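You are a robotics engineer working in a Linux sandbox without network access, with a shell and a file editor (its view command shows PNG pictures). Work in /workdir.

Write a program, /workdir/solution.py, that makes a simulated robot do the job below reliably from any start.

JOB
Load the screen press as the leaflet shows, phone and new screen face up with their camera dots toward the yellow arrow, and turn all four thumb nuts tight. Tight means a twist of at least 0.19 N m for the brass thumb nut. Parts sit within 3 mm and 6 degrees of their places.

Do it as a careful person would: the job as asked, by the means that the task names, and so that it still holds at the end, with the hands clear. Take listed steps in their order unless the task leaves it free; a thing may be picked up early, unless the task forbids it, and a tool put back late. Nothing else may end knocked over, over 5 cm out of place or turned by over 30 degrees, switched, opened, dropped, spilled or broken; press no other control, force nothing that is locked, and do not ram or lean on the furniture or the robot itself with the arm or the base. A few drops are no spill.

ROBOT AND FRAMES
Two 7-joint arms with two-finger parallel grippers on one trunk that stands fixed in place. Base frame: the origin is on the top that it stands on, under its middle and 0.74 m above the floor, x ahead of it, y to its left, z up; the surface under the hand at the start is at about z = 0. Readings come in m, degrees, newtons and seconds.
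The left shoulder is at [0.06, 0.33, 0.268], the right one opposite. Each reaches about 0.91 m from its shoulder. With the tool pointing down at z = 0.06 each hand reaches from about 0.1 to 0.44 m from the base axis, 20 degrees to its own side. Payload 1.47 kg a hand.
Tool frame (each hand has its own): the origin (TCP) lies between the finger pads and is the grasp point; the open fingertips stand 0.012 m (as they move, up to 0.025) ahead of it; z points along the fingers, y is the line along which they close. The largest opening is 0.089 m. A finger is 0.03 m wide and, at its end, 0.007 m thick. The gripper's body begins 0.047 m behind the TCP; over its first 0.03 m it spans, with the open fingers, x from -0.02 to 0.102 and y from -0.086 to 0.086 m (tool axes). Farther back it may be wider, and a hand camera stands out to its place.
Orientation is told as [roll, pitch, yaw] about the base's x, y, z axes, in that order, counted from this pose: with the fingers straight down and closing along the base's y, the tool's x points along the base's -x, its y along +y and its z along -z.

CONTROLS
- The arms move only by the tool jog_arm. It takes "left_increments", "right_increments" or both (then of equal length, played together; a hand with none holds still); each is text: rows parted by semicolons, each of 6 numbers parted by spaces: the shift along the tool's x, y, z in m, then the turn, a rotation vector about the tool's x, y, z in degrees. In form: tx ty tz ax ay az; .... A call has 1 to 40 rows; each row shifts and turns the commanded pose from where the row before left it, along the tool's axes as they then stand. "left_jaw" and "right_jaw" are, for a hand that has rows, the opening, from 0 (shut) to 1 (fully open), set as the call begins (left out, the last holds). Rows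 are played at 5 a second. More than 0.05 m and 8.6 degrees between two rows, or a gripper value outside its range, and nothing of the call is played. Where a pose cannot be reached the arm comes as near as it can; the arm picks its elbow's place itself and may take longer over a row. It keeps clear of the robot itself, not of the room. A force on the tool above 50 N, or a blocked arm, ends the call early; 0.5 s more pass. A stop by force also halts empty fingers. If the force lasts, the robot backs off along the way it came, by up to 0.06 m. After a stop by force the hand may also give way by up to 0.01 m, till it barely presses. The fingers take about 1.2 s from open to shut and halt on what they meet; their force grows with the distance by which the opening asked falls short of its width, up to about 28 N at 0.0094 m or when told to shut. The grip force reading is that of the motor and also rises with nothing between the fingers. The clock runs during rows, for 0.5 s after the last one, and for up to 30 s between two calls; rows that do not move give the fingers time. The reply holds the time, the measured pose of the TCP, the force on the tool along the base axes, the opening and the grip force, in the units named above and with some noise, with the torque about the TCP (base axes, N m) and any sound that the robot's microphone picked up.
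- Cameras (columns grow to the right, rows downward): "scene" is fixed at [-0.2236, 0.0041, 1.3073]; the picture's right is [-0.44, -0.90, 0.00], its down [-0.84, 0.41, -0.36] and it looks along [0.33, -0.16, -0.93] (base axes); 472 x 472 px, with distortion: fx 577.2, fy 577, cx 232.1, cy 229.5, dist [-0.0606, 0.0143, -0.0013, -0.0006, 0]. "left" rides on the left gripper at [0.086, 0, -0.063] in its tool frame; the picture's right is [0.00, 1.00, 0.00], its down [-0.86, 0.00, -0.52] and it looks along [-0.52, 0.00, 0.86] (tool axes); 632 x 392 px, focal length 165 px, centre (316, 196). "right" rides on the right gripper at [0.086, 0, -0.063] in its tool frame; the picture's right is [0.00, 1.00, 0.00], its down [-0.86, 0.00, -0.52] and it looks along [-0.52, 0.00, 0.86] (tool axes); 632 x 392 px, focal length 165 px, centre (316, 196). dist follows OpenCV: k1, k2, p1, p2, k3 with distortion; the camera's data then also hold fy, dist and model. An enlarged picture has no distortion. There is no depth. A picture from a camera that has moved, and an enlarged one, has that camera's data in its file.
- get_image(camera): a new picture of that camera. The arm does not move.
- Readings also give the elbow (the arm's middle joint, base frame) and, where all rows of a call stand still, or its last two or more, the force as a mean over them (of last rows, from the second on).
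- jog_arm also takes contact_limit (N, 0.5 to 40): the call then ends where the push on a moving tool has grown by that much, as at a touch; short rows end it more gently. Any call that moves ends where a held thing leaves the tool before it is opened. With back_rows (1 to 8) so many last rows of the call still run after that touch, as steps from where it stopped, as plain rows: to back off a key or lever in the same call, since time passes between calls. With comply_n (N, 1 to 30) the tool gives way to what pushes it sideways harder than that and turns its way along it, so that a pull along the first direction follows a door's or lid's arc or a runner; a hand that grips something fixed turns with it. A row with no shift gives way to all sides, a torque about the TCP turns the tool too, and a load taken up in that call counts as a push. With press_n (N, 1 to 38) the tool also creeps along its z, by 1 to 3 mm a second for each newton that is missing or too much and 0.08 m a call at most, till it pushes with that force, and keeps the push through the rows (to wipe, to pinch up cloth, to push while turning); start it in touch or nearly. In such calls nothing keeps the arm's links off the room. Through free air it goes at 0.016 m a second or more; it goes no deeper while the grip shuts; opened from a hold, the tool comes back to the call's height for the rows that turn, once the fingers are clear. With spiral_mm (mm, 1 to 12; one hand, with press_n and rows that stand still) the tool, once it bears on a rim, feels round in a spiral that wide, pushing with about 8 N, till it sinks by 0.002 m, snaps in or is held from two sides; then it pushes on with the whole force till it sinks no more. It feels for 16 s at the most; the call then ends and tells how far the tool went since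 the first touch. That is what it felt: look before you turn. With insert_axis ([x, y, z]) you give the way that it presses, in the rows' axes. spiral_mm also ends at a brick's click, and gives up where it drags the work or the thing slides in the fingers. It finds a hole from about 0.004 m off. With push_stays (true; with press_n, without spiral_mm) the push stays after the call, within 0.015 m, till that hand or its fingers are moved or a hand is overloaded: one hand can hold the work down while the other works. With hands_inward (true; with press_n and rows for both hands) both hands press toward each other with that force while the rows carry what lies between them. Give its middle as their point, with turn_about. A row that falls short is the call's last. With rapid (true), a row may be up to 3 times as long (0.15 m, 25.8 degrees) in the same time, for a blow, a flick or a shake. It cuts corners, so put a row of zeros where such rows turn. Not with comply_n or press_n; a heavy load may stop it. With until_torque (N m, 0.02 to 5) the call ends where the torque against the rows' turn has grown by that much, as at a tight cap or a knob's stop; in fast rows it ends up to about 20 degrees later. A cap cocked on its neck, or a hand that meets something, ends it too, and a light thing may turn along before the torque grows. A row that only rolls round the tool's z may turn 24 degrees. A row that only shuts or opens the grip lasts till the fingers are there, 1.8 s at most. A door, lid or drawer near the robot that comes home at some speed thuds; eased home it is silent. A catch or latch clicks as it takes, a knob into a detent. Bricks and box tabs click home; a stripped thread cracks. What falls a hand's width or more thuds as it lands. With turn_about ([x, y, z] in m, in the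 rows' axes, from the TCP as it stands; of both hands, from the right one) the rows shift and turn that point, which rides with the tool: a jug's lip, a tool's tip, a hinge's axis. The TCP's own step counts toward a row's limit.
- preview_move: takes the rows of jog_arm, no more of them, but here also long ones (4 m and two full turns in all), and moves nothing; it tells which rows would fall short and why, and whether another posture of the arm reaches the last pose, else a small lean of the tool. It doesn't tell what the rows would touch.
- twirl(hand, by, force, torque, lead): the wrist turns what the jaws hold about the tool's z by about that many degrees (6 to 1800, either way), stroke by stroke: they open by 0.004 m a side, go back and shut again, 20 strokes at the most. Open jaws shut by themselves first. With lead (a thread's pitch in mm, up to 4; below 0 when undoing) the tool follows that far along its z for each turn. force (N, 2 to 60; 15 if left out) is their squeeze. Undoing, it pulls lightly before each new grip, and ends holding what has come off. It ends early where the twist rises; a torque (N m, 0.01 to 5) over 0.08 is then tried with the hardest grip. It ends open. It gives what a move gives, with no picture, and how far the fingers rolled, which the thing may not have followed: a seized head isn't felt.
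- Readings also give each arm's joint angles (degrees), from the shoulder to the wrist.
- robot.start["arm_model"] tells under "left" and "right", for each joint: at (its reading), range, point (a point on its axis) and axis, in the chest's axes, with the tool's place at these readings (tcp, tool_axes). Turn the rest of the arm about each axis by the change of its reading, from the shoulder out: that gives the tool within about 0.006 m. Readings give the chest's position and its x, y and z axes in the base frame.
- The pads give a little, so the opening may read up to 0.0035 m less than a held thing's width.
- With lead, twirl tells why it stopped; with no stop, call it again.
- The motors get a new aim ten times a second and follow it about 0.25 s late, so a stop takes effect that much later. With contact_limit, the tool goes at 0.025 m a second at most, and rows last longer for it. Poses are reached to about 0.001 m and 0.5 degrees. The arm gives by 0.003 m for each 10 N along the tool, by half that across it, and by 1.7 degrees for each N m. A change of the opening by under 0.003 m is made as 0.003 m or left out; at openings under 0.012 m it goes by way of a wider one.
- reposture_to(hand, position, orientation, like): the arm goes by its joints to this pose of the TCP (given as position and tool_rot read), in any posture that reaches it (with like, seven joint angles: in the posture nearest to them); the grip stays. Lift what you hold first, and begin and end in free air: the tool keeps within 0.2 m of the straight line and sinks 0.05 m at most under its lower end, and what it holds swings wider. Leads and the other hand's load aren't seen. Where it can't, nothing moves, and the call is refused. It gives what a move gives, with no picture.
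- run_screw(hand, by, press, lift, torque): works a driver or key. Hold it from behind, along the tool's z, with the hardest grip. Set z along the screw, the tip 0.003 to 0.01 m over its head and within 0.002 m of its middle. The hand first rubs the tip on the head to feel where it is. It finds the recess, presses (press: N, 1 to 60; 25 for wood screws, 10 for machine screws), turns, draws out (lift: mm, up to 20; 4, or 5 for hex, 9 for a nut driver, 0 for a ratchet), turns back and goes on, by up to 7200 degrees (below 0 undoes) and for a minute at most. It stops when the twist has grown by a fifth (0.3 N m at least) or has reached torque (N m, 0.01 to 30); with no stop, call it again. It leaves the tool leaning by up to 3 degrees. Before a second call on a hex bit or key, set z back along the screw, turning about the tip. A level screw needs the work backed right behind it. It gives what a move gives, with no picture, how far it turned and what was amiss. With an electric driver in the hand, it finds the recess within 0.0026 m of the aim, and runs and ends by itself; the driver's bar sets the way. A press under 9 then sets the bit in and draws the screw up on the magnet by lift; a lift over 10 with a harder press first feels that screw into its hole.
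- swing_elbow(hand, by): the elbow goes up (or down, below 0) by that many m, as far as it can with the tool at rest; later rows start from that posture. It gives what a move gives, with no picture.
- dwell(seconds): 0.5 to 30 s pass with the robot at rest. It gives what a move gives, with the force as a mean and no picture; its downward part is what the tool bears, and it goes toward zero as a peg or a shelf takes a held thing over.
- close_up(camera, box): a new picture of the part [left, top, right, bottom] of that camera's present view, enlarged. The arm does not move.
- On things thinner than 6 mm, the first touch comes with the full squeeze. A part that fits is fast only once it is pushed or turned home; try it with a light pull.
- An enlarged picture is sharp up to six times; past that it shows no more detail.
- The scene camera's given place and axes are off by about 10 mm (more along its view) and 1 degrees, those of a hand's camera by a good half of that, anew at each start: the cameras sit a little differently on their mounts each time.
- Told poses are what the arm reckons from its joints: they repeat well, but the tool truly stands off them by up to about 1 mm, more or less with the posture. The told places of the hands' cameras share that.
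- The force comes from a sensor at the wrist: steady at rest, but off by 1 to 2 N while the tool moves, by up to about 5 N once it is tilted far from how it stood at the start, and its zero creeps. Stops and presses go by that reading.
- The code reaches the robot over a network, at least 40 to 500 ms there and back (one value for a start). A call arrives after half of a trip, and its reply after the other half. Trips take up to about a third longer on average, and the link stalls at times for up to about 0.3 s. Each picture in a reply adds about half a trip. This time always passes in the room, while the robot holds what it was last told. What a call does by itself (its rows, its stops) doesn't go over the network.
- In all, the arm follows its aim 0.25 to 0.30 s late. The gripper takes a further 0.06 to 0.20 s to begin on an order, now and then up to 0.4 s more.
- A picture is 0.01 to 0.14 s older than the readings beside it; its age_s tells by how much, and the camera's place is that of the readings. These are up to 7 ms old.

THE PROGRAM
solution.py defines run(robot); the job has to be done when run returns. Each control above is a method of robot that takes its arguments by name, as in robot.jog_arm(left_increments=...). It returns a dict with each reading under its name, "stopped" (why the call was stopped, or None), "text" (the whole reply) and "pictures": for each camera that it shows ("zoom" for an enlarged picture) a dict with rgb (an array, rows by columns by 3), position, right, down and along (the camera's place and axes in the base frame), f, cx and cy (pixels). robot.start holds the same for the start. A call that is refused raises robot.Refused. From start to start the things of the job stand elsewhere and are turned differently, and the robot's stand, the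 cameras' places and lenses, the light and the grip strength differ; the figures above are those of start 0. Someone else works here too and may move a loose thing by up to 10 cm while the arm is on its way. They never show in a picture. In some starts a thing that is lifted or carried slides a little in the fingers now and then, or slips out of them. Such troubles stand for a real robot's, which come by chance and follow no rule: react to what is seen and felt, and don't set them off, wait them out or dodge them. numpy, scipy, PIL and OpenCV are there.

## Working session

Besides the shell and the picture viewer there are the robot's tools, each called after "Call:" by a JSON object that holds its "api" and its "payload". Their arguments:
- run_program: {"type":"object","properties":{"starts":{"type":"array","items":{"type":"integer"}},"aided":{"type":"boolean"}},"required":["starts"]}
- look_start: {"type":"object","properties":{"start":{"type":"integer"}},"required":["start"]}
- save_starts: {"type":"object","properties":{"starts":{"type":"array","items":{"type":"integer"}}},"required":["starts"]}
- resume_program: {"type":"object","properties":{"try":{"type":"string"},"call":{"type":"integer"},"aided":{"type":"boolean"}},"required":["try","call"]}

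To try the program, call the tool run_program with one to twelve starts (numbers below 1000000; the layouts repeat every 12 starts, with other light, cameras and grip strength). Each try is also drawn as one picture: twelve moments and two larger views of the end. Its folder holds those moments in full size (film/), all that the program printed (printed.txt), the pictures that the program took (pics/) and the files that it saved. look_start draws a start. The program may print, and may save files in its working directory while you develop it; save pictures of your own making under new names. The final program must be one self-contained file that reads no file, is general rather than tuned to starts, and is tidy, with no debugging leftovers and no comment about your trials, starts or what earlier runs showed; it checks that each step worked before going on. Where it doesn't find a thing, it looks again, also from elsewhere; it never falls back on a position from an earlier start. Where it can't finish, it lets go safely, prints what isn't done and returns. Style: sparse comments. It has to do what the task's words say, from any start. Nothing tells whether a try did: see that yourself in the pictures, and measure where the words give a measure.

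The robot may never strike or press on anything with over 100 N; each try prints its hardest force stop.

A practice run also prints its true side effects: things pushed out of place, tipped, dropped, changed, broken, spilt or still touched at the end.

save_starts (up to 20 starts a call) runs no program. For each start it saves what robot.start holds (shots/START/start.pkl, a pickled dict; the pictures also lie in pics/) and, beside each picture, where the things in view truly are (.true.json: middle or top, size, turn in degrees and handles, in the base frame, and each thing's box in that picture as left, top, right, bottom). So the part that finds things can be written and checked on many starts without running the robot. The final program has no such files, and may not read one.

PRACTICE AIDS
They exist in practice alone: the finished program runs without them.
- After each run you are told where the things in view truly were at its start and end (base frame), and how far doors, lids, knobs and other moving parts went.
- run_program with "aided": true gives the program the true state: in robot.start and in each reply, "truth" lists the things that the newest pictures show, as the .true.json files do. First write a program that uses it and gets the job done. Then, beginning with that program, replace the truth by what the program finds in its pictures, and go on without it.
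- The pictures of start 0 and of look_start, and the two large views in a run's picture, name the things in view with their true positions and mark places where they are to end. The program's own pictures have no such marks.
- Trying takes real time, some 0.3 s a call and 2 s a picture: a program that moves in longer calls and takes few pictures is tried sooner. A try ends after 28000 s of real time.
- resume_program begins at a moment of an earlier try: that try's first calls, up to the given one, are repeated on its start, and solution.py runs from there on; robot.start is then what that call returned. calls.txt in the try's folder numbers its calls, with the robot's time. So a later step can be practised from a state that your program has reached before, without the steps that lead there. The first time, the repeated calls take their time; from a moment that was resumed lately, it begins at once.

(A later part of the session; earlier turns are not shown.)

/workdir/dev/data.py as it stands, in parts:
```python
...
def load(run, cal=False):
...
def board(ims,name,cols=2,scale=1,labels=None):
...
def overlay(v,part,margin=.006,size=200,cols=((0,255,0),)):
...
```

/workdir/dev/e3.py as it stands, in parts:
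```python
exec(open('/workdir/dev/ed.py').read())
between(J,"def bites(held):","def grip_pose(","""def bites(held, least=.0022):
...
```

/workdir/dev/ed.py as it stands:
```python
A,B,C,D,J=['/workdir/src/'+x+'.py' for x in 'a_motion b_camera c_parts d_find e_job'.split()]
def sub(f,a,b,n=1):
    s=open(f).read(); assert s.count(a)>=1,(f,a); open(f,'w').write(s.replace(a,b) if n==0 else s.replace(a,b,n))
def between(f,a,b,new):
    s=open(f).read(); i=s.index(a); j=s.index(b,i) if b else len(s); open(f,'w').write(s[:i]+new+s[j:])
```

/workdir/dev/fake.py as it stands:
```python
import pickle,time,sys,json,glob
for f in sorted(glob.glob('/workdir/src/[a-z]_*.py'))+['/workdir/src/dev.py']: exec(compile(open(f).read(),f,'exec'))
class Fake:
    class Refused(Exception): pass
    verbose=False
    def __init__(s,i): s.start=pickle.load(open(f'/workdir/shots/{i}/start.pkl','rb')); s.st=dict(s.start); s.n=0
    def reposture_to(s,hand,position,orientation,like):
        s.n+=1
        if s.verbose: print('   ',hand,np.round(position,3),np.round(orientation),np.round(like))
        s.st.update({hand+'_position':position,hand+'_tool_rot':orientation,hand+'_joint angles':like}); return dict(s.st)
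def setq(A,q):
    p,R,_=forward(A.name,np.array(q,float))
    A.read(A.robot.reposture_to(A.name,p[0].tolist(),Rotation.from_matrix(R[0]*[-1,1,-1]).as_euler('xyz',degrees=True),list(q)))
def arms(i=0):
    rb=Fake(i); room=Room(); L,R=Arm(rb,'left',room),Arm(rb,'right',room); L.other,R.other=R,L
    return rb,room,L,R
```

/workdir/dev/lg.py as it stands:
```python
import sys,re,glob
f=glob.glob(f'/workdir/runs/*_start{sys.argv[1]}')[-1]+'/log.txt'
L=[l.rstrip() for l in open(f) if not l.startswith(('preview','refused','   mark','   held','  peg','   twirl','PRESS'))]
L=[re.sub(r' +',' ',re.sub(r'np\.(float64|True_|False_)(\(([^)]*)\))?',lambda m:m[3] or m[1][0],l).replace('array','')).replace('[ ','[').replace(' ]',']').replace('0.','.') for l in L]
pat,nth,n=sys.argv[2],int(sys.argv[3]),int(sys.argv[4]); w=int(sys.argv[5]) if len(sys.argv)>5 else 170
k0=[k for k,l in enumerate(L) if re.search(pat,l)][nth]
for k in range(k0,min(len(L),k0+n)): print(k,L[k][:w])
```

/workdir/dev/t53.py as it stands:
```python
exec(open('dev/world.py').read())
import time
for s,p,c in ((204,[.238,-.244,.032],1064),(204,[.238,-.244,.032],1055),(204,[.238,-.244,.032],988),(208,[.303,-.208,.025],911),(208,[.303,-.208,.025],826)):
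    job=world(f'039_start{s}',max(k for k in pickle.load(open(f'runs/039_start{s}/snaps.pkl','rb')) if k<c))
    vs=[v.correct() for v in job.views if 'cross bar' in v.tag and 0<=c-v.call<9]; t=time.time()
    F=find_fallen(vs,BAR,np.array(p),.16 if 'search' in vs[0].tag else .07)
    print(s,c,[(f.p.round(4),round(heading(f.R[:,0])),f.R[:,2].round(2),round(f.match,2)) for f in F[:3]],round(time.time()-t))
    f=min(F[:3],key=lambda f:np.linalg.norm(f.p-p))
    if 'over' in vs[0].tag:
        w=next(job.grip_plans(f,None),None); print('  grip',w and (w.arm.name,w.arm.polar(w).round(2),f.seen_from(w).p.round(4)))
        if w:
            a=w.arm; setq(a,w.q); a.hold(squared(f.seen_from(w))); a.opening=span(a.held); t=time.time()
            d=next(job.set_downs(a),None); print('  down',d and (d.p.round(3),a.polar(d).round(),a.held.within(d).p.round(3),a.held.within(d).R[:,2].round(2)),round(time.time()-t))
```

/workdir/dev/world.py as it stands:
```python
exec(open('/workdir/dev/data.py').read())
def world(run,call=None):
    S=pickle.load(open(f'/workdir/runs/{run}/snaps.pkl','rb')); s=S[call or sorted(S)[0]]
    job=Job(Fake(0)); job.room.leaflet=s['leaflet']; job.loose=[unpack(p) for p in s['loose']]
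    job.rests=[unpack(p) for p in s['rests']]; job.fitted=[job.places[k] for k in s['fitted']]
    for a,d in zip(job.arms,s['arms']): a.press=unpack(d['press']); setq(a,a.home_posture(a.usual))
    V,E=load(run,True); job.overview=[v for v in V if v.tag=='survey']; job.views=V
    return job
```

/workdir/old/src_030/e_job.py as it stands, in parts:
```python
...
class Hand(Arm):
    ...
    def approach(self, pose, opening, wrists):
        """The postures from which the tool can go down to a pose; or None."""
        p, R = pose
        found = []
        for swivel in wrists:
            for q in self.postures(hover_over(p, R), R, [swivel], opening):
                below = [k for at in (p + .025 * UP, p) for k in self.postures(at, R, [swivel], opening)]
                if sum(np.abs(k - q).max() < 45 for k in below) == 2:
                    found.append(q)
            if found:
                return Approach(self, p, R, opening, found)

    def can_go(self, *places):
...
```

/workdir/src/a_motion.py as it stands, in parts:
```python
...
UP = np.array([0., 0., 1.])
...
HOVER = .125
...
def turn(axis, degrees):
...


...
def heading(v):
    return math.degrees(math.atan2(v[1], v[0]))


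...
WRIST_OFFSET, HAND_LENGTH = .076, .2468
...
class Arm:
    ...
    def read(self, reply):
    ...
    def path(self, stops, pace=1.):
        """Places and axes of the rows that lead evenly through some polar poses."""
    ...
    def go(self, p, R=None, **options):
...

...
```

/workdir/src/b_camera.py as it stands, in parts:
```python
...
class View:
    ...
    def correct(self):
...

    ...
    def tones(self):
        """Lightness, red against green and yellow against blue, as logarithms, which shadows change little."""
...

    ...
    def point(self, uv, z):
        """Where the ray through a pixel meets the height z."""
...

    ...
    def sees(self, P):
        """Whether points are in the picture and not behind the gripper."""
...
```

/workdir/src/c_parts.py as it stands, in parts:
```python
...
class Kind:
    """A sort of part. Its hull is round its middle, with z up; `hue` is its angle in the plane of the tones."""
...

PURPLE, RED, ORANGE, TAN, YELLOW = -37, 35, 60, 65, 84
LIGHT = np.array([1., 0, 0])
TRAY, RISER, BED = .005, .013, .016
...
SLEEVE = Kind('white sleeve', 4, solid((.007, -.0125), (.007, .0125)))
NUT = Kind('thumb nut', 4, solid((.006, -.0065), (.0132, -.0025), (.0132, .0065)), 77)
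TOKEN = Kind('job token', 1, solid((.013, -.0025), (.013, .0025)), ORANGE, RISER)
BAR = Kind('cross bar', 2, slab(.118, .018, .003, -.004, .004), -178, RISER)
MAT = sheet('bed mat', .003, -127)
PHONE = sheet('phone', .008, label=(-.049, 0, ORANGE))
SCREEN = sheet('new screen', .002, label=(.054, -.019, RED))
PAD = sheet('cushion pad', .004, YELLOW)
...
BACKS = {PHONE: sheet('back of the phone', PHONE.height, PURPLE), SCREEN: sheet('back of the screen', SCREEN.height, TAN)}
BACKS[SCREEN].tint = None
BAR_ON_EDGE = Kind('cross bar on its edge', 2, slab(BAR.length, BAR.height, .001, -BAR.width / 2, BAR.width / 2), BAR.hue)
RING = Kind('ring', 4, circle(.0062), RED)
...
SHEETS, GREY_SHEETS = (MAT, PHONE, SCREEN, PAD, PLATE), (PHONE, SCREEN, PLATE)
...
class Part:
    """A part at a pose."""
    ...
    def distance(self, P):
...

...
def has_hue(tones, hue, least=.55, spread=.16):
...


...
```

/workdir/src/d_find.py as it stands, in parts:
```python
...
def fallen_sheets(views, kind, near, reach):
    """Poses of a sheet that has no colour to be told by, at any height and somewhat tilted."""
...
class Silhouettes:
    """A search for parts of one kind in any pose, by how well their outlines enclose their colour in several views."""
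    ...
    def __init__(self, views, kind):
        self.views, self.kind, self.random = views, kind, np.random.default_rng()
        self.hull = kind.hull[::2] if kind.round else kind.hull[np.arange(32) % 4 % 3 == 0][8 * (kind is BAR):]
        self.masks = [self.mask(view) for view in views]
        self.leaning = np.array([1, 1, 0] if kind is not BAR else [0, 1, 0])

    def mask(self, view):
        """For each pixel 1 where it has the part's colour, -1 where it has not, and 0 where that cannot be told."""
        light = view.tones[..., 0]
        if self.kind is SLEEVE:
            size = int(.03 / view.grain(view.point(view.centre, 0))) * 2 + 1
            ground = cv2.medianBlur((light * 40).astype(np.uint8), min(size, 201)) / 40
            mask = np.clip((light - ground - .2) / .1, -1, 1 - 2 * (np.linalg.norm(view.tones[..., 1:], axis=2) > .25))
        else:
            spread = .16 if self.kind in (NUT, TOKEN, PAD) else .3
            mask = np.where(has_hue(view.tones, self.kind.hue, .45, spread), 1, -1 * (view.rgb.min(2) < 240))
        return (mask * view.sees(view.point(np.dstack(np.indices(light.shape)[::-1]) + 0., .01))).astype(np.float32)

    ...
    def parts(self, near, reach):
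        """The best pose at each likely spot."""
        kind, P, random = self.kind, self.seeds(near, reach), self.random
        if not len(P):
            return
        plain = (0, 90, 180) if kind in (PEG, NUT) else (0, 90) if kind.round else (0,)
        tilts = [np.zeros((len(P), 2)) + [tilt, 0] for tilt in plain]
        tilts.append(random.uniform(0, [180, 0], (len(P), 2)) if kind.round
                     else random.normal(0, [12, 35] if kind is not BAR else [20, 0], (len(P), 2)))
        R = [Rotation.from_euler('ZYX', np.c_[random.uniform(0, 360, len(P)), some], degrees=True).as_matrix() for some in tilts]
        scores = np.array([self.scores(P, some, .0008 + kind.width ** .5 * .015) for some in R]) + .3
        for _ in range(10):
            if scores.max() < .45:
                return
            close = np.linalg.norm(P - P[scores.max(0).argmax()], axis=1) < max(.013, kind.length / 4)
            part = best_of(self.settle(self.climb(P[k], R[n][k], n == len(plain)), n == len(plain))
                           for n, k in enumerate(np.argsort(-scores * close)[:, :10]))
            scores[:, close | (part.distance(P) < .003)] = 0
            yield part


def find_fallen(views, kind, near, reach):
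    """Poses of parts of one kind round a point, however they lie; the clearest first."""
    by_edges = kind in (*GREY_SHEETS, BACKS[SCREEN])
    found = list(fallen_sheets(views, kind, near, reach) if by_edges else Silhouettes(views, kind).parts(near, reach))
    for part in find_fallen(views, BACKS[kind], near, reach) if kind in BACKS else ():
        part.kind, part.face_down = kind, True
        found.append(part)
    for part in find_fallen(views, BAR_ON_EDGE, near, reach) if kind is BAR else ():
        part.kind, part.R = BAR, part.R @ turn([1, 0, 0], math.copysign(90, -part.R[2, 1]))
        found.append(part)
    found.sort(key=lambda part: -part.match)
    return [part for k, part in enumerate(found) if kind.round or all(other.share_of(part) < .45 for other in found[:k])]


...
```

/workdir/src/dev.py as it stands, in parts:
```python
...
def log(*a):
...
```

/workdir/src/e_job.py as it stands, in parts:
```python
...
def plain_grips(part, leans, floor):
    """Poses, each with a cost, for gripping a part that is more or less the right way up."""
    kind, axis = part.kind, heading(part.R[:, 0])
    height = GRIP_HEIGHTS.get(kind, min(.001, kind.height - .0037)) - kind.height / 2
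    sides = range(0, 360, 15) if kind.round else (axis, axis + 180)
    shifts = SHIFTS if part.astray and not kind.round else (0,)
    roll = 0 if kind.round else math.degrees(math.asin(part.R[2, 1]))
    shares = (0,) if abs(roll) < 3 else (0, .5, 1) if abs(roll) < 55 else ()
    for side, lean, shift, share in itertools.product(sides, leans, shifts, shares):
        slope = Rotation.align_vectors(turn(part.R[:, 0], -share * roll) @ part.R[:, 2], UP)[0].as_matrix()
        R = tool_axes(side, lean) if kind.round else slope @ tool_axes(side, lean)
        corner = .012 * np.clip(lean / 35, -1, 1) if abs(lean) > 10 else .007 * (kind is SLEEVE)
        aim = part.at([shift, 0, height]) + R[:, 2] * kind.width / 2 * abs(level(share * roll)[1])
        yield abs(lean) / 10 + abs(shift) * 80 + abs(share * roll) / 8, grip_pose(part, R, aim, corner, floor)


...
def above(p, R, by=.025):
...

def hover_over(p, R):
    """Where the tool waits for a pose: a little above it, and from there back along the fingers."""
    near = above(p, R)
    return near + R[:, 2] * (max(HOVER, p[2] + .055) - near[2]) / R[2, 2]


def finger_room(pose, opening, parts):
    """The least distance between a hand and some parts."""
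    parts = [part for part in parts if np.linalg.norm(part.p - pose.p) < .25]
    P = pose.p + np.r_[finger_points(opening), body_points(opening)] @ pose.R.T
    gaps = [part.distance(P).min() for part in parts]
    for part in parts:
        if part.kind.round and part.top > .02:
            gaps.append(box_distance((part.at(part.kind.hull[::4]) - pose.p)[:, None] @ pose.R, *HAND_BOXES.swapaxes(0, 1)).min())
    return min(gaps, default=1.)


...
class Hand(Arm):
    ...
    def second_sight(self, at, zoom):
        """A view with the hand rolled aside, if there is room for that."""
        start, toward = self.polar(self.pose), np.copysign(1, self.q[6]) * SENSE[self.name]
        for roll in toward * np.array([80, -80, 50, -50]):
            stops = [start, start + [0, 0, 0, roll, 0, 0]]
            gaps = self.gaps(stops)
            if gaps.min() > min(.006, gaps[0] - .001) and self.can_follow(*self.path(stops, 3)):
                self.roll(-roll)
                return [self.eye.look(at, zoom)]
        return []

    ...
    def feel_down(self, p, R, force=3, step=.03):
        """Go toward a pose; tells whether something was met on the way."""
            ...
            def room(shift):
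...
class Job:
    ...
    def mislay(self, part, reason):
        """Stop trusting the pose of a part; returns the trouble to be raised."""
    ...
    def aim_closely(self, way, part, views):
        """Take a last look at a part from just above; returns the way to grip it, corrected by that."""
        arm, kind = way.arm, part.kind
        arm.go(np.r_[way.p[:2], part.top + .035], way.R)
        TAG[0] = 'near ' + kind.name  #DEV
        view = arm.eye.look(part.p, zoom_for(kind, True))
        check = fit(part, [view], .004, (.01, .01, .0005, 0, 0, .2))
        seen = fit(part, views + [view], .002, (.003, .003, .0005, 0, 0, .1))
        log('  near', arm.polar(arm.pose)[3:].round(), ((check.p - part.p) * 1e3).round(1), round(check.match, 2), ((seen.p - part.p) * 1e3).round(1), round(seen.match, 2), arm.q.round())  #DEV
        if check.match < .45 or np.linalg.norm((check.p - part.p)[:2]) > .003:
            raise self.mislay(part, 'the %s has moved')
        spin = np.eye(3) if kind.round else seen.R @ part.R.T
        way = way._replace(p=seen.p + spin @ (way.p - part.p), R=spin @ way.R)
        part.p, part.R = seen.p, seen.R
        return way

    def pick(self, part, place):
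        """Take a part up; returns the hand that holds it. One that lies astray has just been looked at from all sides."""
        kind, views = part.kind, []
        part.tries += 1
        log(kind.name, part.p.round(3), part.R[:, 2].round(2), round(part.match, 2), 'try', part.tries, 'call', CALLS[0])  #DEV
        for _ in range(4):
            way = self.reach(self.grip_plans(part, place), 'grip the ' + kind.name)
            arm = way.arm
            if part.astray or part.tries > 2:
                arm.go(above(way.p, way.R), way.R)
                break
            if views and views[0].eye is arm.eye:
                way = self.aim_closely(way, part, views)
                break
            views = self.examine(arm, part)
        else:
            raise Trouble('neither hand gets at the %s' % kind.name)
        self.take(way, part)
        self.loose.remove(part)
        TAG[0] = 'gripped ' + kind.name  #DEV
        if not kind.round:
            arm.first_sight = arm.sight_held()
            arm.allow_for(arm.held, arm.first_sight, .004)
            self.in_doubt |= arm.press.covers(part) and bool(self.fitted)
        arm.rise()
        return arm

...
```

```bash
cd /workdir && python dev/lg.py 218 'DROP job' 0 44 150 | grep -v -E 'truth|^[0-9]+ over' | tail -n 27; python dev/lg.py 220 'DROP thumb' 0 40 170 | grep -v -E 'truth'; python dev/lg.py 221 'DROP new' 0 24 150 | grep -v -E 'truth|^[0-9]+ over' | tail -n 14
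```

```text
198 DROP job token [.238 -.115 .126] call 1216
199 TROUBLE forced drop
200 LOST job token [.2325 -.1316 .1251]
201 search job token [.232 -.132 .125] 3 call 1230 [(([.2509, -.1221, .0185]), ([., ., 1.]), .79, True, ''), (([.2509, -.1221, .0185]), ([., ., 1.]), .78,
205 job token [.251 -.122 .02] [-.03 .03 1.] .58 try 1 call 1239
206  take right [-3. . .] [-.1 -. 23.4] .0259 .0408 True [157. -57. -86. 145. 114. -65. -33.]
207  touched 24.2 [. 1. 22.7] [-4.4 -.1 3.2]
208 TROUBLE the fingers meet something beside the job token
211 search job token [.251 -.122 .02] 3 call 1267 [(([.2511, -.1221, .0185]), ([., ., 1.]), .82, True, ''), (([.251 , -.1221, .0185]), ([., ., 1.]), .81, 
215 job token [.251 -.123 .019] [. . 1.] .54 try 2 call 1276
216  take right [-. -. -.] [. . 23.4] .0259 .0312 True [158. -59. -86. 145. 111. -67. -6.]
217  touched 2.4 [.5 .3 19.7] [-.6 . .1]
218 TROUBLE the fingers meet something beside the job token
221 search job token [.251 -.123 .019] 3 call 1304 [(([.2511, -.1222, .0185]), ([., ., 1.]), .8, True, ''), (([.2511, -.1222, .0185]), ([., ., 1.]), .79, 
225 job token [.251 -.123 .018] [. . 1.] .51 try 3 call 1313
226  take right [-45. 14. 14.] [7.2 . 25.8] .026 .0341 True [141. -64. -86. 141. 124. -56. -41.]
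227  touched 26.8 [-1.5 1.3 26.] [-2. .4 3.9]
228 TROUBLE the fingers meet something beside the job token
231 job token [.251 -.122 .018] [. . 1.] .54 try 4 call 1331
232  take right [-. -. -9.] [-.1 . 25.4] .0259 .0305 True [161. -5. -85. 151. 108. -64. -49.]
233  touched 17.1 [.4 -. 16.5] [-.8 -.4 .7]
234 TROUBLE the fingers meet something beside the job token
237 search job token [.251 -.122 .018] 3 call 1358 [(([.251 , -.1222, .0185]), ([., ., 1.]), .8, True, ''), (([.251 , -.1222, .0185]), ([., ., 1.]), .8, T
241 job token [.251 -.122 .02] [-.04 .04 1.] .55 try 5 call 1367
281 DROP thumb nut [.396 -.354 .131] call 1401
282 SOUND 1402 heard: thud
283 TROUBLE forced drop
284 LOST thumb nut [.373 -.3162 .1322]
285 search thumb nut [.373 -.316 .132] 3 call 1413 [(([.3708, -.2176, .0115]), ([., ., 1.]), .85, False, ''), (([.3708, -.2176, .0115]), ([., ., 1.]), .84, False, ''), (([.37
287 over thumb nut [.4 -.403 .009] 3 call 1422 [(([.4004, -.4036, .0065]), ([., ., 1.]), .83, True, ''), (([.4004, -.4036, .0065]), ([., ., 1.]), .83, True, ''), (([.4004, -.
289 thumb nut [.079 -.502 .007] [. . 1.] .9 try 1 call 1422
290  seen right [.0794 -.5021 .006] [.6 .2 -1.2] .89 2 1
291  near [15. -. .] [-.1 .3 .4] .92 [. . .1] .87 [6. -34. -7. 165. 128. -41. 15.]
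292  lower True [.3 -.3 -.6] [1.6 -1.7 1.]
293  seated -90 [82. -17. -33. 159. 164. -37. -27.]
294  check thumb nut [. -.4 .1] .5 .57 True
295 thumb nut [.038 -.407 .006] [. . 1.] .89 try 1 call 1458
296  seen right [.0401 -.4093 .0069] [1.9 -2.1 .5] .77 2 1
297 TROUBLE the right arm fell short
298 thumb nut [.04 -.409 .007] [. . 1.] .77 try 2 call 1472
299  seen right [.04 -.4089 .0063] [-.2 .4 -.6] .75 2 1
300 TROUBLE the right arm fell short
301 thumb nut [.04 -.409 .006] [. . 1.] .75 try 3 call 1483
302 STOP 1500 jog_arm stopped in row 2 (right hand): the arm was blocked; the commanded pose is now the measured one
303 DROP thumb nut [.006 -.57 .154] call 1500
304 TROUBLE row 1 steps farther than a row can; nothing moved
305  aside right [.32 -.56 .006] [. . 1.] [-9. -55. -.] [-.1 .1 -.3] [-.8 .6 -.2] call 1507
54 LOST new screen [.236 -.2214 .1255]
55 search new screen [.236 -.221 .126] 3 call 365 [(([.2285, -.2581, .016]), ([-.01, -.1 , .99]), .92, True, ''), (([.2285, -.2581, .016]), ([-.01, -.1 ,
59 new screen [.229 -.258 .016] [. -.09 1.] .85 try 1 call 374
60  take right [. 5. .] [. . 18.5] .058 .0713 True [111. -6. -71. 168. 114. -59. -82.]
61  touched 2.6 [-. -.7 .8] [-.1 . .3]
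62  opening .0519
63 TROUBLE the fingers do not close on the new screen
66 new screen [.23 -.255 .016] [. -.09 1.] .8 try 2 call 399
67  take right [. 5. .] [-. . 18.5] .058 .0713 True [11. -54. -7. 166. 118. -54. -85.]
68  touched 2.7 [.3 . .9] [.1 -.2 .9]
69  opening .0524
70 TROUBLE the fingers do not close on the new screen
73 new screen [.23 -.253 .016] [. -.09 1.] .84 try 3 call 422
74  take right [. 5. -.] [. . 18.5] .058 .0713 True [109. -5. -69. 166. 12. -5. -87.]
```

```bash
cd /workdir && python dev/lg.py 218 'job token.*try 5' 0 14 230; sed -n '1480,1502p' runs/040_start220/calls.txt | cut -c1-100 | tr '\n' ';'; ls runs/040_start220/film | tr '\n' ' '; grep -n 'thumb nut \[' runs/040_start220/log.txt | cut -c1-100; python - <<'E'
import pickle
S=pickle.load(open('/workdir/runs/040_start220/snaps.pkl','rb')); s=S[sorted(S)[0]]
print([(p[1].round(3)) for p in s['loose'] if 'nut' in p[0]])
E
```

```text
241 job token [.251 -.122 .02] [-.04 .04 1.] .55 try 5 call 1367
242 STOP 1371 jog_arm stopped in row 3 (right hand): the force on the tool passed its limit at 50 N (the readings are from after the stop); the commanded pose is now the measured one
243 TROUBLE stopped in row 3 (right hand): the force on the tool passed its limit at 50 N (the readings are from after the stop); the commanded pose is now the measured one
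244 job token [.251 -.122 .02] [-.04 .04 1.] .55 try 6 call 1372
245 STOP 1375 jog_arm stopped in row 3 (right hand): the force on the tool passed its limit at 50 N (the readings are from after the stop); the commanded pose is now the measured one
246 TROUBLE stopped in row 3 (right hand): the force on the tool passed its limit at 50 N (the readings are from after the stop); the commanded pose is now the measured one
247 AUDIT 4 []
248  check job token [-2.1 -.4 -.] .0 .0 False
249  check job token [.2 .5 .] .0 .0 False
250  check job token [-8.3 -2.5 .3] .1 .18 False
251  check job token [1.9 -.5 -.] .2 .03 False
252 AUDIT 4 []
253  check job token [-2.2 -.1 -.] .0 .0 False
254  check job token [-.6 -.5 -.] .0 .0 False
1480 2511.2 s jog_arm;1481 2512.4 s jog_arm;1482 2513.6 s jog_arm;1483 2515.2 s jog_arm;1484 2516.4 s jog_arm;1485 2517.6 s jog_arm;1486 2518.8 s jog_arm;1487 2520.0 s jog_arm;1488 2522.1 s jog_arm;1489 2524.2 s jog_arm;1490 2524.8 s preview_move;1491 2527.4 s jog_arm;1492 2529.5 s jog_arm;1493 2530.5 s preview_move;1494 2538.7 s jog_arm;1495 2540.5 s jog_arm;1496 2542.3 s jog_arm;1497 2544.4 s jog_arm;1498 2546.0 s jog_arm;1499 2548.2 s jog_arm;1500 2548.3 s preview_move;1501 2550.7 s jog_arm;00_0s.png 01_55s.png 02_136s.png 03_229s.png 04_358s.png 05_554s.png 06_848s.png 07_1049s.png 08_1300s.png 09_1609s.png 10_2084s.png 11_2551s.png 374:thumb nut [ 0.436 -0.571  0.011] [0. 0. 1.] 0.9 try 1 call 1381
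377:DROP thumb nut [ 0.396 -0.354  0.131] call 1401
380:LOST thumb nut [ 0.373  -0.3162  0.1322]
381:search thumb nut [ 0.373 -0.316  0.132] 3 call 1413 [(array([ 0.3708, -0.2176,  0.0115]), array(
383:over thumb nut [ 0.4   -0.403  0.009] 3 call 1422 [(array([ 0.4004, -0.4036,  0.0065]), array([0
385:thumb nut [ 0.079 -0.502  0.007] [0. 0. 1.] 0.9 try 1 call 1422
391:  check thumb nut [ 0.  -0.4  0.1] 0.5 0.57 True
392:thumb nut [ 0.038 -0.407  0.006] [0. 0. 1.] 0.89 try 1 call 1458
395:thumb nut [ 0.04  -0.409  0.007] [0. 0. 1.] 0.77 try 2 call 1472
398:thumb nut [ 0.04  -0.409  0.006] [0. 0. 1.] 0.75 try 3 call 1483
400:DROP thumb nut [ 0.006 -0.57   0.154] call 1500
[array([ 0.079, -0.502,  0.007]), array([ 0.436, -0.571,  0.011]), array([ 0.371, -0.215,  0.006]), array([ 0.038, -0.407,  0.006])]
```

```bash
cd /workdir && ls runs/040_start220; sed -n '398,404p' runs/040_start220/log.txt | cut -c1-250; grep -h -E 'STOP.*(blocked|passed its limit)' runs/03[5-9]*/log.txt runs/040*/log.txt | cut -c1-110; grep -l -E 'STOP.*(blocked)' runs/03[0-9]*/log.txt runs/040*/log.txt
```

```text
calls.txt
film
film.png
log.txt
pics
printed.txt
snaps.pkl
solution.py
views.pkl
thumb nut [ 0.04  -0.409  0.006] [0. 0. 1.] 0.75 try 3 call 1483
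STOP 1500 jog_arm stopped in row 2 (right hand): the arm was blocked; the commanded pose is now the measured one
DROP thumb nut [ 0.006 -0.57   0.154] call 1500
TROUBLE row 1 steps farther than a row can; nothing moved
  aside right [ 0.32  -0.56   0.006] [0. 0. 1.] [-90. -55.  -0.] [-0.1  0.1 -0.3] [-0.8  0.6 -0.2] call 1507
STOP 1306 jog_arm stopped in row 7 (right hand): the arm was blocked (arm near the robot's body); the commande
STOP 1309 jog_arm stopped in row 2 (right hand): the arm was blocked (arm near the robot's body); the commande
STOP 1312 jog_arm stopped in row 2 (right hand): the arm was blocked (arm near the robot's body); the commande
STOP 1315 jog_arm stopped in row 2 (right hand): the arm was blocked (arm near the robot's body); the commande
STOP 1318 jog_arm stopped in row 2 (right hand): the arm was blocked (arm near the robot's body); the commande
STOP 1321 jog_arm stopped in row 2 (right hand): the arm was blocked (arm near the robot's body); the commande
STOP 1324 jog_arm stopped in row 2 (right hand): the arm was blocked (arm near the robot's body); the commande
STOP 1327 jog_arm stopped in row 2 (right hand): the arm was blocked (arm near the robot's body); the commande
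STOP 1330 jog_arm stopped in row 1 (right hand): the arm was blocked (arm near the robot's body); the commande
STOP 1333 jog_arm stopped in row 2 (right hand): the arm was blocked (arm near the robot's body); the commande
STOP 1371 jog_arm stopped in row 3 (right hand): the force on the tool passed its limit at 50 N (the readings 
STOP 1375 jog_arm stopped in row 3 (right hand): the force on the tool passed its limit at 50 N (the readings 
STOP 1500 jog_arm stopped in row 2 (right hand): the arm was blocked; the commanded pose is now the measured o
runs/039_start208/log.txt
runs/040_start220/log.txt
```

View /workdir/runs/040_start220/film/11_2551s.png

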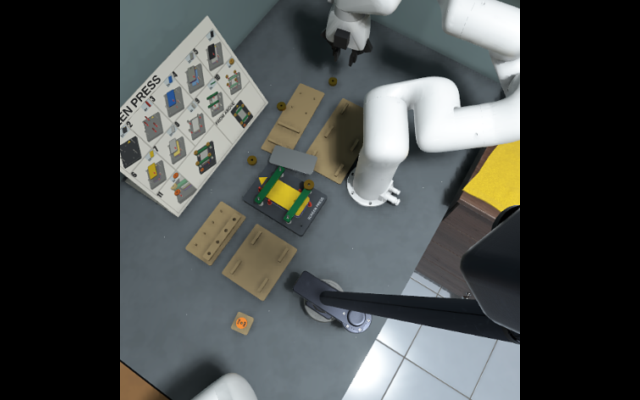

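```bash
cd /workdir && for f in runs/03[5-9]_start*/log.txt; do s=${f#*start}; s=${s%/*}; if [ $((s%12)) = 4 ]; then echo $f; grep -A6 -E '^thumb nut \[ *0.0[2-5]' $f | cut -c1-170 | head -16; fi; done
```

```text
runs/036_start76/log.txt
runs/037_start88/log.txt
thumb nut [ 0.04  -0.409  0.006] [0. 0. 1.] 0.85 try 1 call 1017
TROUBLE there is no way to grip the thumb nut
thumb nut [ 0.04  -0.409  0.006] [0. 0. 1.] 0.85 try 2 call 1017
TROUBLE there is no way to grip the thumb nut
thumb nut [ 0.04  -0.409  0.006] [0. 0. 1.] 0.85 try 3 call 1017
TROUBLE there is no way to grip the thumb nut
thumb nut [ 0.371 -0.216  0.006] [0. 0. 1.] 0.86 try 1 call 1017
  seen right [ 0.371  -0.2162  0.0068] [-0.  -0.3  0.9] 0.67 2 1
  near [-30.  -0.   0.] [ 0.2 -0.3  0.6] 0.89 [ 0.  -0.1  0.3] 0.74 [139. -61. -95. 134. 109. -67. -62.]
STOP 1040 jog_arm stopped in row 6 (right hand): the held thing left the tool; the commanded pose is now the measured one
TROUBLE stopped in row 6 (right hand): the held thing left the tool; the commanded pose is now the measured one
--
thumb nut [ 0.04  -0.409  0.006] [0. 0. 1.] 0.85 try 4 call 1113
TROUBLE there is no way to grip the thumb nut
thumb nut [ 0.04  -0.409  0.006] [0. 0. 1.] 0.85 try 5 call 1113
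TROUBLE there is no way to grip the thumb nut
runs/039_start208/log.txt
thumb nut [ 0.042 -0.411  0.006] [0. 0. 1.] 0.87 try 1 call 1077
preview right [-42. -30.  -2. 153.  -1.  57.   1.] 9 [ 0.045 -0.424  0.029] 105 right hand would fall short: row 9 (row 9: the arm would meet the robot's body; short by 0
preview right [-42. -30.  -2. 153.  -1.  57.   1.] 10 [ 0.045 -0.424  0.029] 105 right hand would fall short: row 10 (row 10: the arm would meet the robot's body; short b
preview right [-42. -30.  -2. 153.  -1.  57.   1.] 12 [ 0.045 -0.424  0.029] 105 right hand would fall short: row 12 (row 12: the arm would meet the robot's body; short b
  seen right [ 0.04   -0.4101  0.0063] [-1.7  0.8 -0.1] 0.7 2 1
TROUBLE the right arm fell short
thumb nut [ 0.04  -0.41   0.006] [0. 0. 1.] 0.7 try 2 call 1094
  seen right [ 0.0399 -0.4104  0.0065] [-0.2 -0.3  0.2] 0.73 2 1
TROUBLE the right arm fell short
thumb nut [ 0.04  -0.41   0.007] [0. 0. 1.] 0.73 try 3 call 1105
  aside right [ 0.3   -0.54   0.006] [-0. -0.  1.] [ 40.  35. -42.] [0.  0.2 0.1] [-0.2  0.4  0.6] call 1125
over thumb nut [ 0.3   -0.54   0.006] 3 call 1139 [(array([ 0.3032, -0.5402,  0.0065]), array([0., 0., 1.]), np.float64(0.78), True, ''), (array([ 0.3032, -0.5402,  0.006
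  truth []
thumb nut [ 0.303 -0.54   0.006] [0. 0. 1.] 0.78 try 1 call 1139
  seen right [ 0.3034 -0.5401  0.0057] [ 0.1  0.2 -0.8] 0.84 2 1
  near [-180.   -0.    0.] [-1.2 -0.   0.9] 0.88 [ 0.   0.  -0.3] 0.82 [  80.  -44. -103.  135.  121.  -52.   19.]
```

```bash
cd /workdir && cat > dev/t56.py <<'E'
exec(open('dev/world.py').read())
import time
ims=[];lab=[]
for s,p,c in ((213,[.297,-.19,.041],1119),(215,[.313,-.19,.017],1026)):
    job=world(f'040_start{s}',max(k for k in pickle.load(open(f'runs/040_start{s}/snaps.pkl','rb')) if k<c))
    vs=[v.correct() for v in job.views if 'cross bar' in v.tag and 0<=c-v.call<9]; t=time.time()
    print([(t['centre'],t['tilt'],t['yaw']) for t in vs[0].truth if 'bar' in t['name']])
    F=find_fallen(vs,BAR,np.array(p),.07)
    print(s,c,[(f.p.round(4),round(heading(f.R[:,0])),f.R[:,2].round(2),round(f.match,2)) for f in F[:3]],round(time.time()-t))
    S=Silhouettes(vs,BAR)
    for v,m in zip(vs,S.masks):
        ims.append(overlay(v,F[0] if F else Part(BAR,p),.02,230)); rgb=v.rgb; v.rgb=np.dstack([(m*127+128).astype(np.uint8)]*3); ims.append(overlay(v,F[0] if F else Part(BAR,p),.02,230,cols=())); v.rgb=rgb
board(ims,'a',6,1)
E
python dev/t56.py
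```

```text
[([0.186, -0.172, 0.045], 0, -90.0), ([0.298, -0.188, 0.037], 63, -84.0)]
213 1119 [(array([ 0.2969, -0.188 ,  0.0344]), -83, array([0.93, 0.02, 0.37]), np.float64(0.44)), (array([ 0.2982, -0.1867,  0.037 ]), -83, array([ 0.02, -0.2 ,  0.98]), np.float64(0.3)), (array([ 0.2987, -0.2049,  0.0224]), -85, array([ 0.03, -0.39,  0.92]), np.float64(0.17))] 2
[([0.186, -0.172, 0.045], 0, -90.0), ([0.313, -0.191, 0.02], 0, -104.0)]
215 1026 [(array([ 0.3135, -0.1907,  0.0207]), 76, array([-0.39,  0.07,  0.92]), np.float64(0.56))] 2
```

View /workdir/v/a.png

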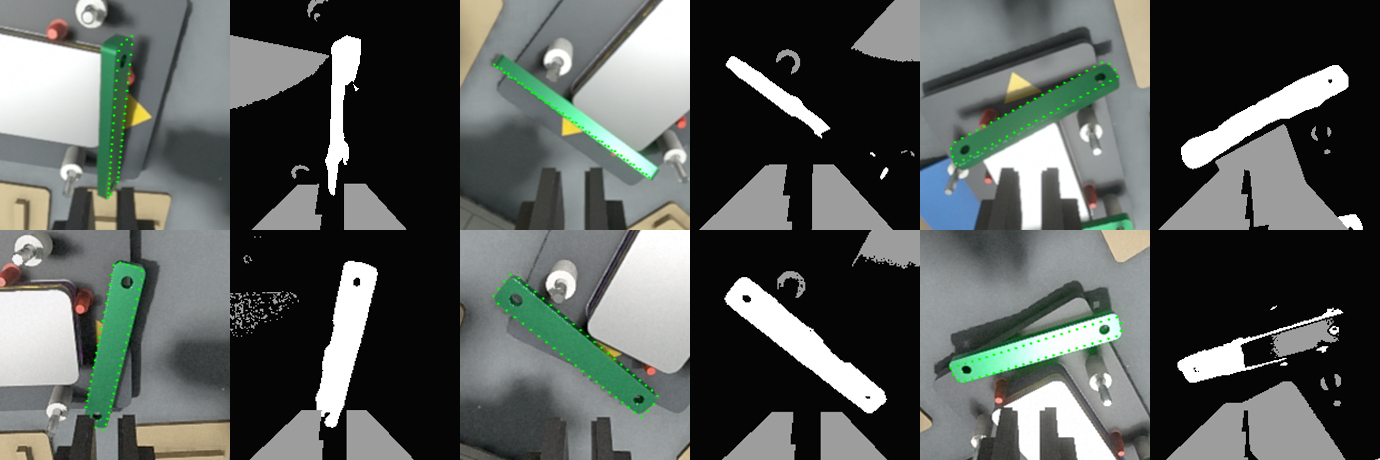

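```bash
cd /workdir && python - <<'E'
exec(open('dev/ed.py').read())
sub(D,"""            spread = .16 if self.kind in (NUT, TOKEN, PAD) else .3
            mask = np.where(has_hue(view.tones, self.kind.hue, .45, spread), 1, -1 * (view.rgb.min(2) < 240))
""","""            least, spread = (.45, .16) if self.kind in (NUT, TOKEN, PAD) else (.2, .45) if self.kind.hue == GREEN else (.45, .3)
            mask = np.where(has_hue(view.tones, self.kind.hue, least, spread), 1, -1 * (view.rgb.min(2) < 235))
""")
sub(C,"PURPLE, RED, ORANGE, TAN, YELLOW = -37, 35, 60, 65, 84","GREEN, BLUE, PURPLE, RED, ORANGE, TAN, BRASS, YELLOW = -178, -127, -37, 35, 60, 65, 77, 84")
sub(C,".004, .004), -178, RISER",".004, .004), GREEN, RISER")
sub(C,".003, -127)",".003, BLUE)")
sub(C,"(.0132, .0065)), 77)","(.0132, .0065)), BRASS)")
sub(C,"BAR.width / 2), BAR.hue)","BAR.width / 2), GREEN)")
sub(J,"math.degrees(math.asin(part.R[2, 1]))","math.degrees(math.asin(np.clip(part.R[2, 1], -1, 1)))")
E
python dev/t56.py; python dev/t53.py | grep -v -E 'grip|down' | cut -c1-200
```

```text
[([0.186, -0.172, 0.045], 0, -90.0), ([0.298, -0.188, 0.037], 63, -84.0)]
213 1119 [(array([ 0.2961, -0.1822,  0.0358]), -83, array([0.93, 0.03, 0.36]), np.float64(0.41)), (array([ 0.3   , -0.2146,  0.0294]), -84, array([0.89, 0.01, 0.45]), np.float64(0.36)), (array([ 0.2982, -0.1865,  0.0371]), -83, array([ 0.02, -0.2 ,  0.98]), np.float64(0.32))] 2
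[([0.186, -0.172, 0.045], 0, -90.0), ([0.313, -0.191, 0.02], 0, -104.0)]
215 1026 [(array([ 0.314 , -0.1895,  0.017 ]), -104, array([0., 0., 1.]), np.float64(0.46))] 3
204 1064 [(array([ 0.1876, -0.1735,  0.0429]), 90, array([0., 0., 1.]), np.float64(0.53)), (array([ 0.2366, -0.2471,  0.0298]), 43, array([-0.72,  0.66,  0.23]), np.float64(0.47)), (array([ 0.2462, -0
204 1055 [(array([ 0.239 , -0.2471,  0.0277]), 43, array([-0.71,  0.68,  0.15]), np.float64(0.66)), (array([ 0.1873, -0.1727,  0.0426]), 90, array([0., 0., 1.]), np.float64(0.62)), (array([ 0.2369, -0
204 988 [(array([ 0.3119, -0.3339,  0.0134]), 90, array([0., 0., 1.]), np.float64(0.77)), (array([ 0.2393, -0.246 ,  0.0269]), 42, array([-0.7 ,  0.68,  0.22]), np.float64(0.5)), (array([ 0.2379, -0.2
208 911 [(array([ 0.3053, -0.2073,  0.025 ]), -106, array([ 0.96, -0.28,  0.  ]), np.float64(0.56)), (array([ 0.3056, -0.2102,  0.02  ]), 74, array([0., 0., 1.]), np.float64(0.24))] 2
208 826 [(array([ 0.3064, -0.2022,  0.0292]), 74, array([-0.96,  0.27,  0.  ]), np.float64(0.52)), (array([ 0.1971, -0.1796,  0.0592]), 90, array([-1.  ,  0.01,  0.  ]), np.float64(0.48)), (array([ 0.
```

View /workdir/v/a.png

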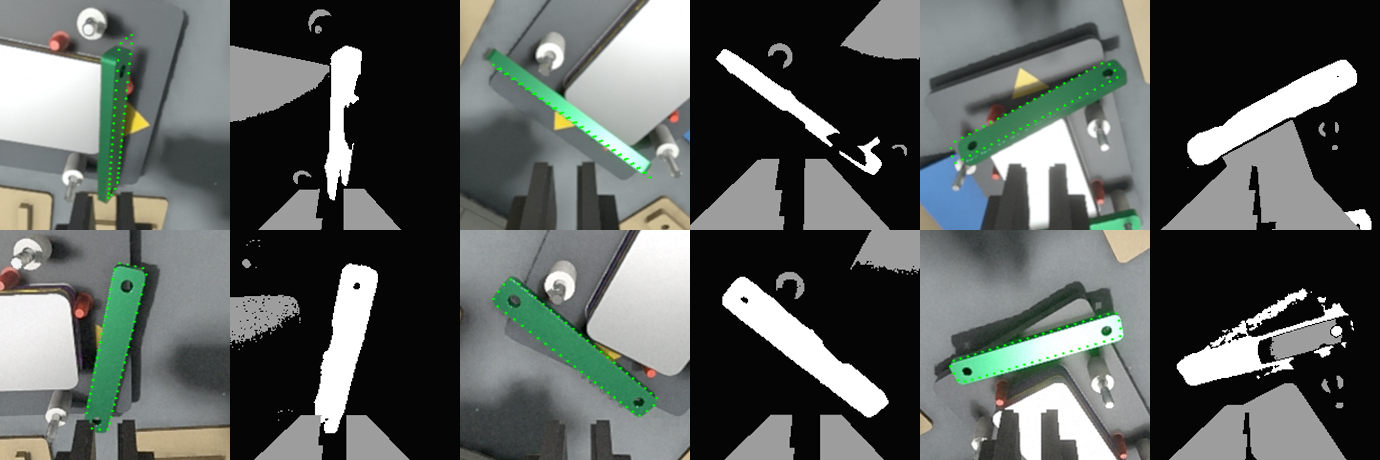

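```bash
cd /workdir && nproc && cat > dev/t57.py <<'E'
exec(open('dev/data.py').read())
from multiprocessing import Pool
cv2.setNumThreads(1)
def cases(run):
    V,E=load(run,True); out=[]; seen=[]
    G=collections.defaultdict(list); last=None; k=0
    for v in V:
        if v.tag=='over cross bar':
            if last is None or len(G[k])==3 or v.n!=last.n+1: k+=1
            G[k].append(v); last=v
    for vs in G.values():
        if len(vs)<3 or not vs[0].truth: continue
        c=np.mean([v.point(v.centre+0,.02) for v in vs],0)
        T=[t for t in vs[0].truth if 'bar' in t['name']]
        if not T: continue
        t=min(T,key=lambda t:np.linalg.norm((t['centre']-c)[:2]))
        if np.linalg.norm((t['centre']-c)[:2])<.05 and sum(np.linalg.norm(np.array(t['centre'])-s)<.003 for s in seen)<2:
            seen.append(np.array(t['centre'])); out.append((vs,t))
    return out
_mask,_edges,_init=Silhouettes.mask,Part.edges,Silhouettes.__init__
def work(run):
    res=[]
    for vs,t in cases(run):
        row=[]
        for full,least,spread in VAR:
            def mask(self,view):
                m=np.where(has_hue(view.tones,GREEN,least,spread)&(view.tones[...,0]>3.3),1,-1*(view.rgb.max(2)<250))
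                return (m*view.sees(view.point(np.dstack(np.indices(m.shape)[::-1])+0.,.01))).astype(np.float32)
            def init(self,views,kind):
                _init(self,views,kind)
                if full: self.hull=kind.hull[np.arange(32)%4%3==0]
                if full==2: self.leaning=np.array([1,1,0])
            Silhouettes.mask=mask; Silhouettes.__init__=init
            Part.edges=(lambda self:[(self.kind.hull,self.kind.tint)]) if full else _edges
            F=[f for f in find_fallen([v.correct() for v in vs],BAR,np.array(t['centre']),.07) if np.linalg.norm(f.p-t['centre'])<.04]
            if F: f=F[0]; row.append((np.linalg.norm((f.p-t['centre'])[:2])*1e3,(f.p-t['centre'])[2]*1e3,abs(np.degrees(np.arccos(abs(f.R[2,2])))-min(t['tilt'],180-t['tilt'])),f.match))
            else: row.append((40,0,90,0))
        res.append((run,t['centre'],t['tilt'],row))
    return res
VAR=eval(sys.argv[1])
runs=[r.split('/')[-1] for r in sorted(glob.glob('runs/03[3-9]_start*')+glob.glob('runs/040*')) if 'over cross bar' in open(r+'/log.txt').read()]
R=sum(Pool(4).map(work,runs,1),[])
for run,c,tilt,row in R: print(run[:3]+run[9:],round(c[2]*1e3),tilt,' | '.join('%4.1f %4.1f %2.0f %.2f'%r for r in row))
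A=np.array([r[3] for r in R]); print('good',((A[...,0]<2.5)&(np.abs(A[...,1])<2.2)&(A[...,2]<10)&(A[...,3]>.45)).sum(0),'of',len(A),'match',A[...,3].mean(0).round(2))
E
time python dev/t57.py "[(0,.45,.3),(1,.45,.3),(1,.3,.4),(2,.3,.4)]"
```

```text
2
03674 4 180  1.4 -3.4  0 0.54 |  0.4 -0.0  0 0.49 |  0.4  0.0  0 0.50 |  0.4  0.0  0 0.50
03674 4 180  1.9 -3.5  0 0.48 |  0.9 -0.0  0 0.44 |  0.9 -0.0  0 0.46 |  0.9 -0.0  0 0.46
03674 45 180  1.0 -3.1  0 0.61 |  1.4 -3.3 49 0.49 |  2.4  0.3  0 0.54 |  1.0 -3.0 48 0.55
03680 45 0  3.4 -3.3  0 0.61 |  3.0  0.2  0 0.59 |  3.0  0.2  0 0.64 |  3.0  0.2  0 0.64
03682 17 0  1.2 -0.9  0 0.73 |  0.9  0.0  0 0.70 |  0.9 -0.0  0 0.73 |  0.9 -0.0  0 0.73
039200 18 3  0.9 -0.2  0 0.59 |  1.4  0.8  0 0.60 |  1.4  0.8  0 0.61 |  1.4  1.1  8 0.61
039204 32 107  1.4 -1.5  5 0.47 |  3.5 -2.2  4 0.48 |  3.9 -2.5  5 0.48 |  3.7 -2.2  4 0.48
039205 17 0  0.7 -1.2  0 0.76 |  1.0 -0.0  0 0.66 |  1.0  0.0  0 0.67 |  1.0  0.5 18 0.71
039206 17 0  1.8 -1.9  1 0.73 |  1.5  0.0  0 0.63 |  1.5  0.0  0 0.66 |  1.5  0.0  0 0.66
039208 17 0 39.7 -0.0  0 0.75 | 39.7 -0.0  0 0.62 | 39.7  0.0  0 0.65 | 39.7  0.0  0 0.65
039208 45 0  2.7 -1.7  0 0.64 |  2.1  1.0  0 0.56 |  2.1  1.0  0 0.63 |  2.1  1.0  0 0.63
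039208 25 90  8.8 -0.0  0 0.50 |  8.0 -0.0  0 0.47 |  8.0 -0.0  0 0.47 |  8.8 -0.0  0 0.49
040212 29 9  0.7 -1.9  1 0.67 |  0.1  1.4 26 0.54 |  0.3  2.3 24 0.49 |  0.8  0.5 20 0.50
040212 29 9  0.2 -2.2  0 0.58 |  6.1  1.5 29 0.50 |  0.3 -1.3  4 0.45 | 12.1 -1.6 17 0.49
040212 17 0  0.9 -1.2  1 0.53 |  1.4  0.0  0 0.45 | 31.1 -0.0  0 0.46 |  1.6  0.4 26 0.47
040213 37 63  8.0 -4.2  5 0.47 |  1.1 -2.5  5 0.47 |  1.1 -2.1  3 0.53 |  7.9 -3.9  3 0.49
040213 37 63  0.8 -1.3  1 0.49 |  3.2 -1.2  0 0.47 |  0.9 -1.2  1 0.51 |  0.9 -1.2  1 0.51
040214 34 26  1.5 -1.1  0 0.57 |  0.7  0.7  0 0.49 |  0.7  0.7  0 0.56 |  0.4  0.6 10 0.54
040214 17 0  1.0 -1.9  0 0.77 |  0.6  0.0  0 0.61 |  0.4  0.1 23 0.67 |  0.4  0.1 23 0.69
040215 20 0  1.1 -3.0  0 0.53 |  0.8  0.0  0 0.67 |  0.8  0.0  0 0.68 |  0.8  0.0  0 0.68
040215 20 0  1.5 -3.0  0 0.60 |  1.1 -0.0  0 0.68 |  1.1  0.0 nan 0.69 |  1.1  0.0  0 0.69
040215 20 0  1.4 -0.3 20 0.63 |  1.4  0.0  0 0.61 |  1.4  0.0  0 0.63 |  1.3 -0.3 19 0.64
040218 18 3  1.0 -4.3  0 0.53 |  1.7  0.3  0 0.52 |  1.6  0.3  0 0.53 |  1.8  0.5 10 0.52
040218 18 3  1.1  0.5 18 0.54 |  1.2  0.1  0 0.59 |  1.2  0.1  0 0.59 |  1.3 -0.3 27 0.52
040218 19 2  1.1 -2.4  0 0.64 |  4.1  2.2 36 0.49 |  1.4 -1.9  1 0.55 |  1.1 -0.3 16 0.63
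040219 17 0  1.3 -4.3  0 0.59 |  2.1  0.0  0 0.51 | 25.7 -0.0  0 0.54 |  1.8 -0.4 14 0.59
040220 28 19 27.5  8.1  0 0.46 | 23.1  1.9 39 0.30 | 15.5  5.2  0 0.33 | 14.1  5.0  6 0.42
040220 28 19 26.7  4.8  2 0.34 |  3.3  4.3 49 0.33 | 25.8  9.3  0 0.32 |  1.6  0.4  4 0.42
040220 17 0  1.3 -2.9  0 0.59 |  1.2  0.0  0 0.58 |  1.2 -0.0  0 0.63 |  1.2 -0.0  0 0.63
040221 16 11  1.1 -1.7  0 0.73 |  0.6 -0.7  0 0.69 |  0.6 -0.7  0 0.72 |  0.6 -0.7  1 0.73
040222 17 0  0.2 -1.7  0 0.80 |  0.8 -0.0 22 0.64 |  1.0  0.0  0 0.60 |  0.9 -0.0 21 0.66
040222 47 90  1.4 -0.4  0 0.49 |  1.4 -0.4  0 0.49 |  1.4 -0.3  0 0.58 |  1.4 -0.4  0 0.58
040222 4 0  0.9  0.0 22 0.68 |  1.2  0.0 nan 0.72 |  1.2 -0.0  0 0.73 |  1.2 -0.0  0 0.73
040223 50 90  3.0 -9.3  0 0.51 |  3.0 -9.2  0 0.51 |  6.5 -0.1  0 0.56 |  1.0 -0.3  0 0.58
good [14 17 21 14] of 34 match [0.59 0.55 0.57 0.58]/workdir/dev/t57.py:36: RuntimeWarning: invalid value encountered in arccos
  if F: f=F[0]; row.append((np.linalg.norm((f.p-t['centre'])[:2])*1e3,(f.p-t['centre'])[2]*1e3,abs(np.degrees(np.arccos(abs(f.R[2,2])))-min(t['tilt'],180-t['tilt'])),f.match))

real	4m53.761s
user	9m9.417s
sys	0m4.332s
```

```bash
cd /workdir && python - <<'E'
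exec(open('dev/ed.py').read())
between(D,"            least, spread = (.45, .16)","        return (mask * view.sees","""            least, spread = (.45, .16) if self.kind in (NUT, TOKEN, PAD) else (.3, .4) if self.kind.hue == GREEN else (.45, .3)
            mask = np.where(has_hue(view.tones, self.kind.hue, least, spread) & (light > 3.3), 1, -1 * (view.rgb.max(2) < 250))
""")
sub(D,"kind.hull[np.arange(32) % 4 % 3 == 0][8 * (kind is BAR):]","kind.hull[np.arange(32) % 4 % 3 == 0]")
sub(D,"np.array([1, 1, 0] if kind is not BAR else [0, 1, 0])","np.array([kind is not BAR_ON_FACE, 1, 0])")
sub(D,"[12, 35] if kind is not BAR else [20, 0]","[20, 0] if kind is BAR_ON_FACE else [12, 35]")
sub(C,"BAR_ON_EDGE = Kind(","BAR_ON_FACE = Kind('cross bar on its face', 2, BAR.hull, GREEN)\nBAR_ON_EDGE = Kind(")
between(D,"    by_edges = kind in (*GREY","    found.sort(key=lambda part: -part.match)","""    found = []
    for shape in (BAR_ON_FACE, BAR_ON_EDGE) if kind is BAR else filter(None, (kind, BACKS.get(kind))):
        by_edges = shape in (*GREY_SHEETS, BACKS[SCREEN])
        for part in fallen_sheets(views, shape, near, reach) if by_edges else Silhouettes(views, shape).parts(near, reach):
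            if shape is BAR_ON_EDGE:
                part.R = part.R @ turn([1, 0, 0], math.copysign(90, -part.R[2, 1]))
            part.kind, part.face_down = kind, shape is BACKS.get(kind)
            found.append(part)
""")
# approach and routes with a leaning hand
between(J,"def hover_over(p, R):","def finger_room",'''def hover_over(p, R):
    """Where the tool waits for a pose: a little above it, and from there up the way the fingers lean, by 30 degrees at most."""
    near, back = above(p, R), -R[:, 2] * [1, 1, 0]
    return near + (max(HOVER, p[2] + .055) - near[2]) * (UP + back / max(-R[2, 2], 1.7 * np.linalg.norm(back)))


''')
sub(J,"arm.go(np.r_[way.p[:2], part.top + .035], way.R)","arm.go(above(way.p, way.R, min(part.top + .035 - way.p[2], .025 if way.R[2, 2] > -.95 else 1)), way.R)")
sub(A,"""                gaps = self.gaps(stops)
                if gaps.min() > min(.008, gaps[0] - .001, gaps[-1] - .001):
                    yield stops
""","""                places, axes = self.path([start] + stops)
                gaps, behind = self.gaps(stops), self.room.distance(places - HAND_LENGTH * axes[:, :, 2])
                if gaps.min() > min(.008, gaps[[0, -1]].min() - .001) and behind.min() > min(.13, behind[[0, -1]].min() - .03):
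                    yield stops
""")
sub(J,"""                arm.go(above(way.p, way.R), way.R)
                break
""","""                if arm.feel_down(above(way.p, way.R), way.R, 5):
                    self.missed.append(way)
                    raise self.mislay(part, 'the hand meets something above the %s')
                break
""")
E
grep -n "min(part.top + .035" src/e_job.py
```

```text
535:        arm.go(above(way.p, way.R, min(part.top + .035 - way.p[2], .025 if way.R[2, 2] > -.95 else 1)), way.R)
```

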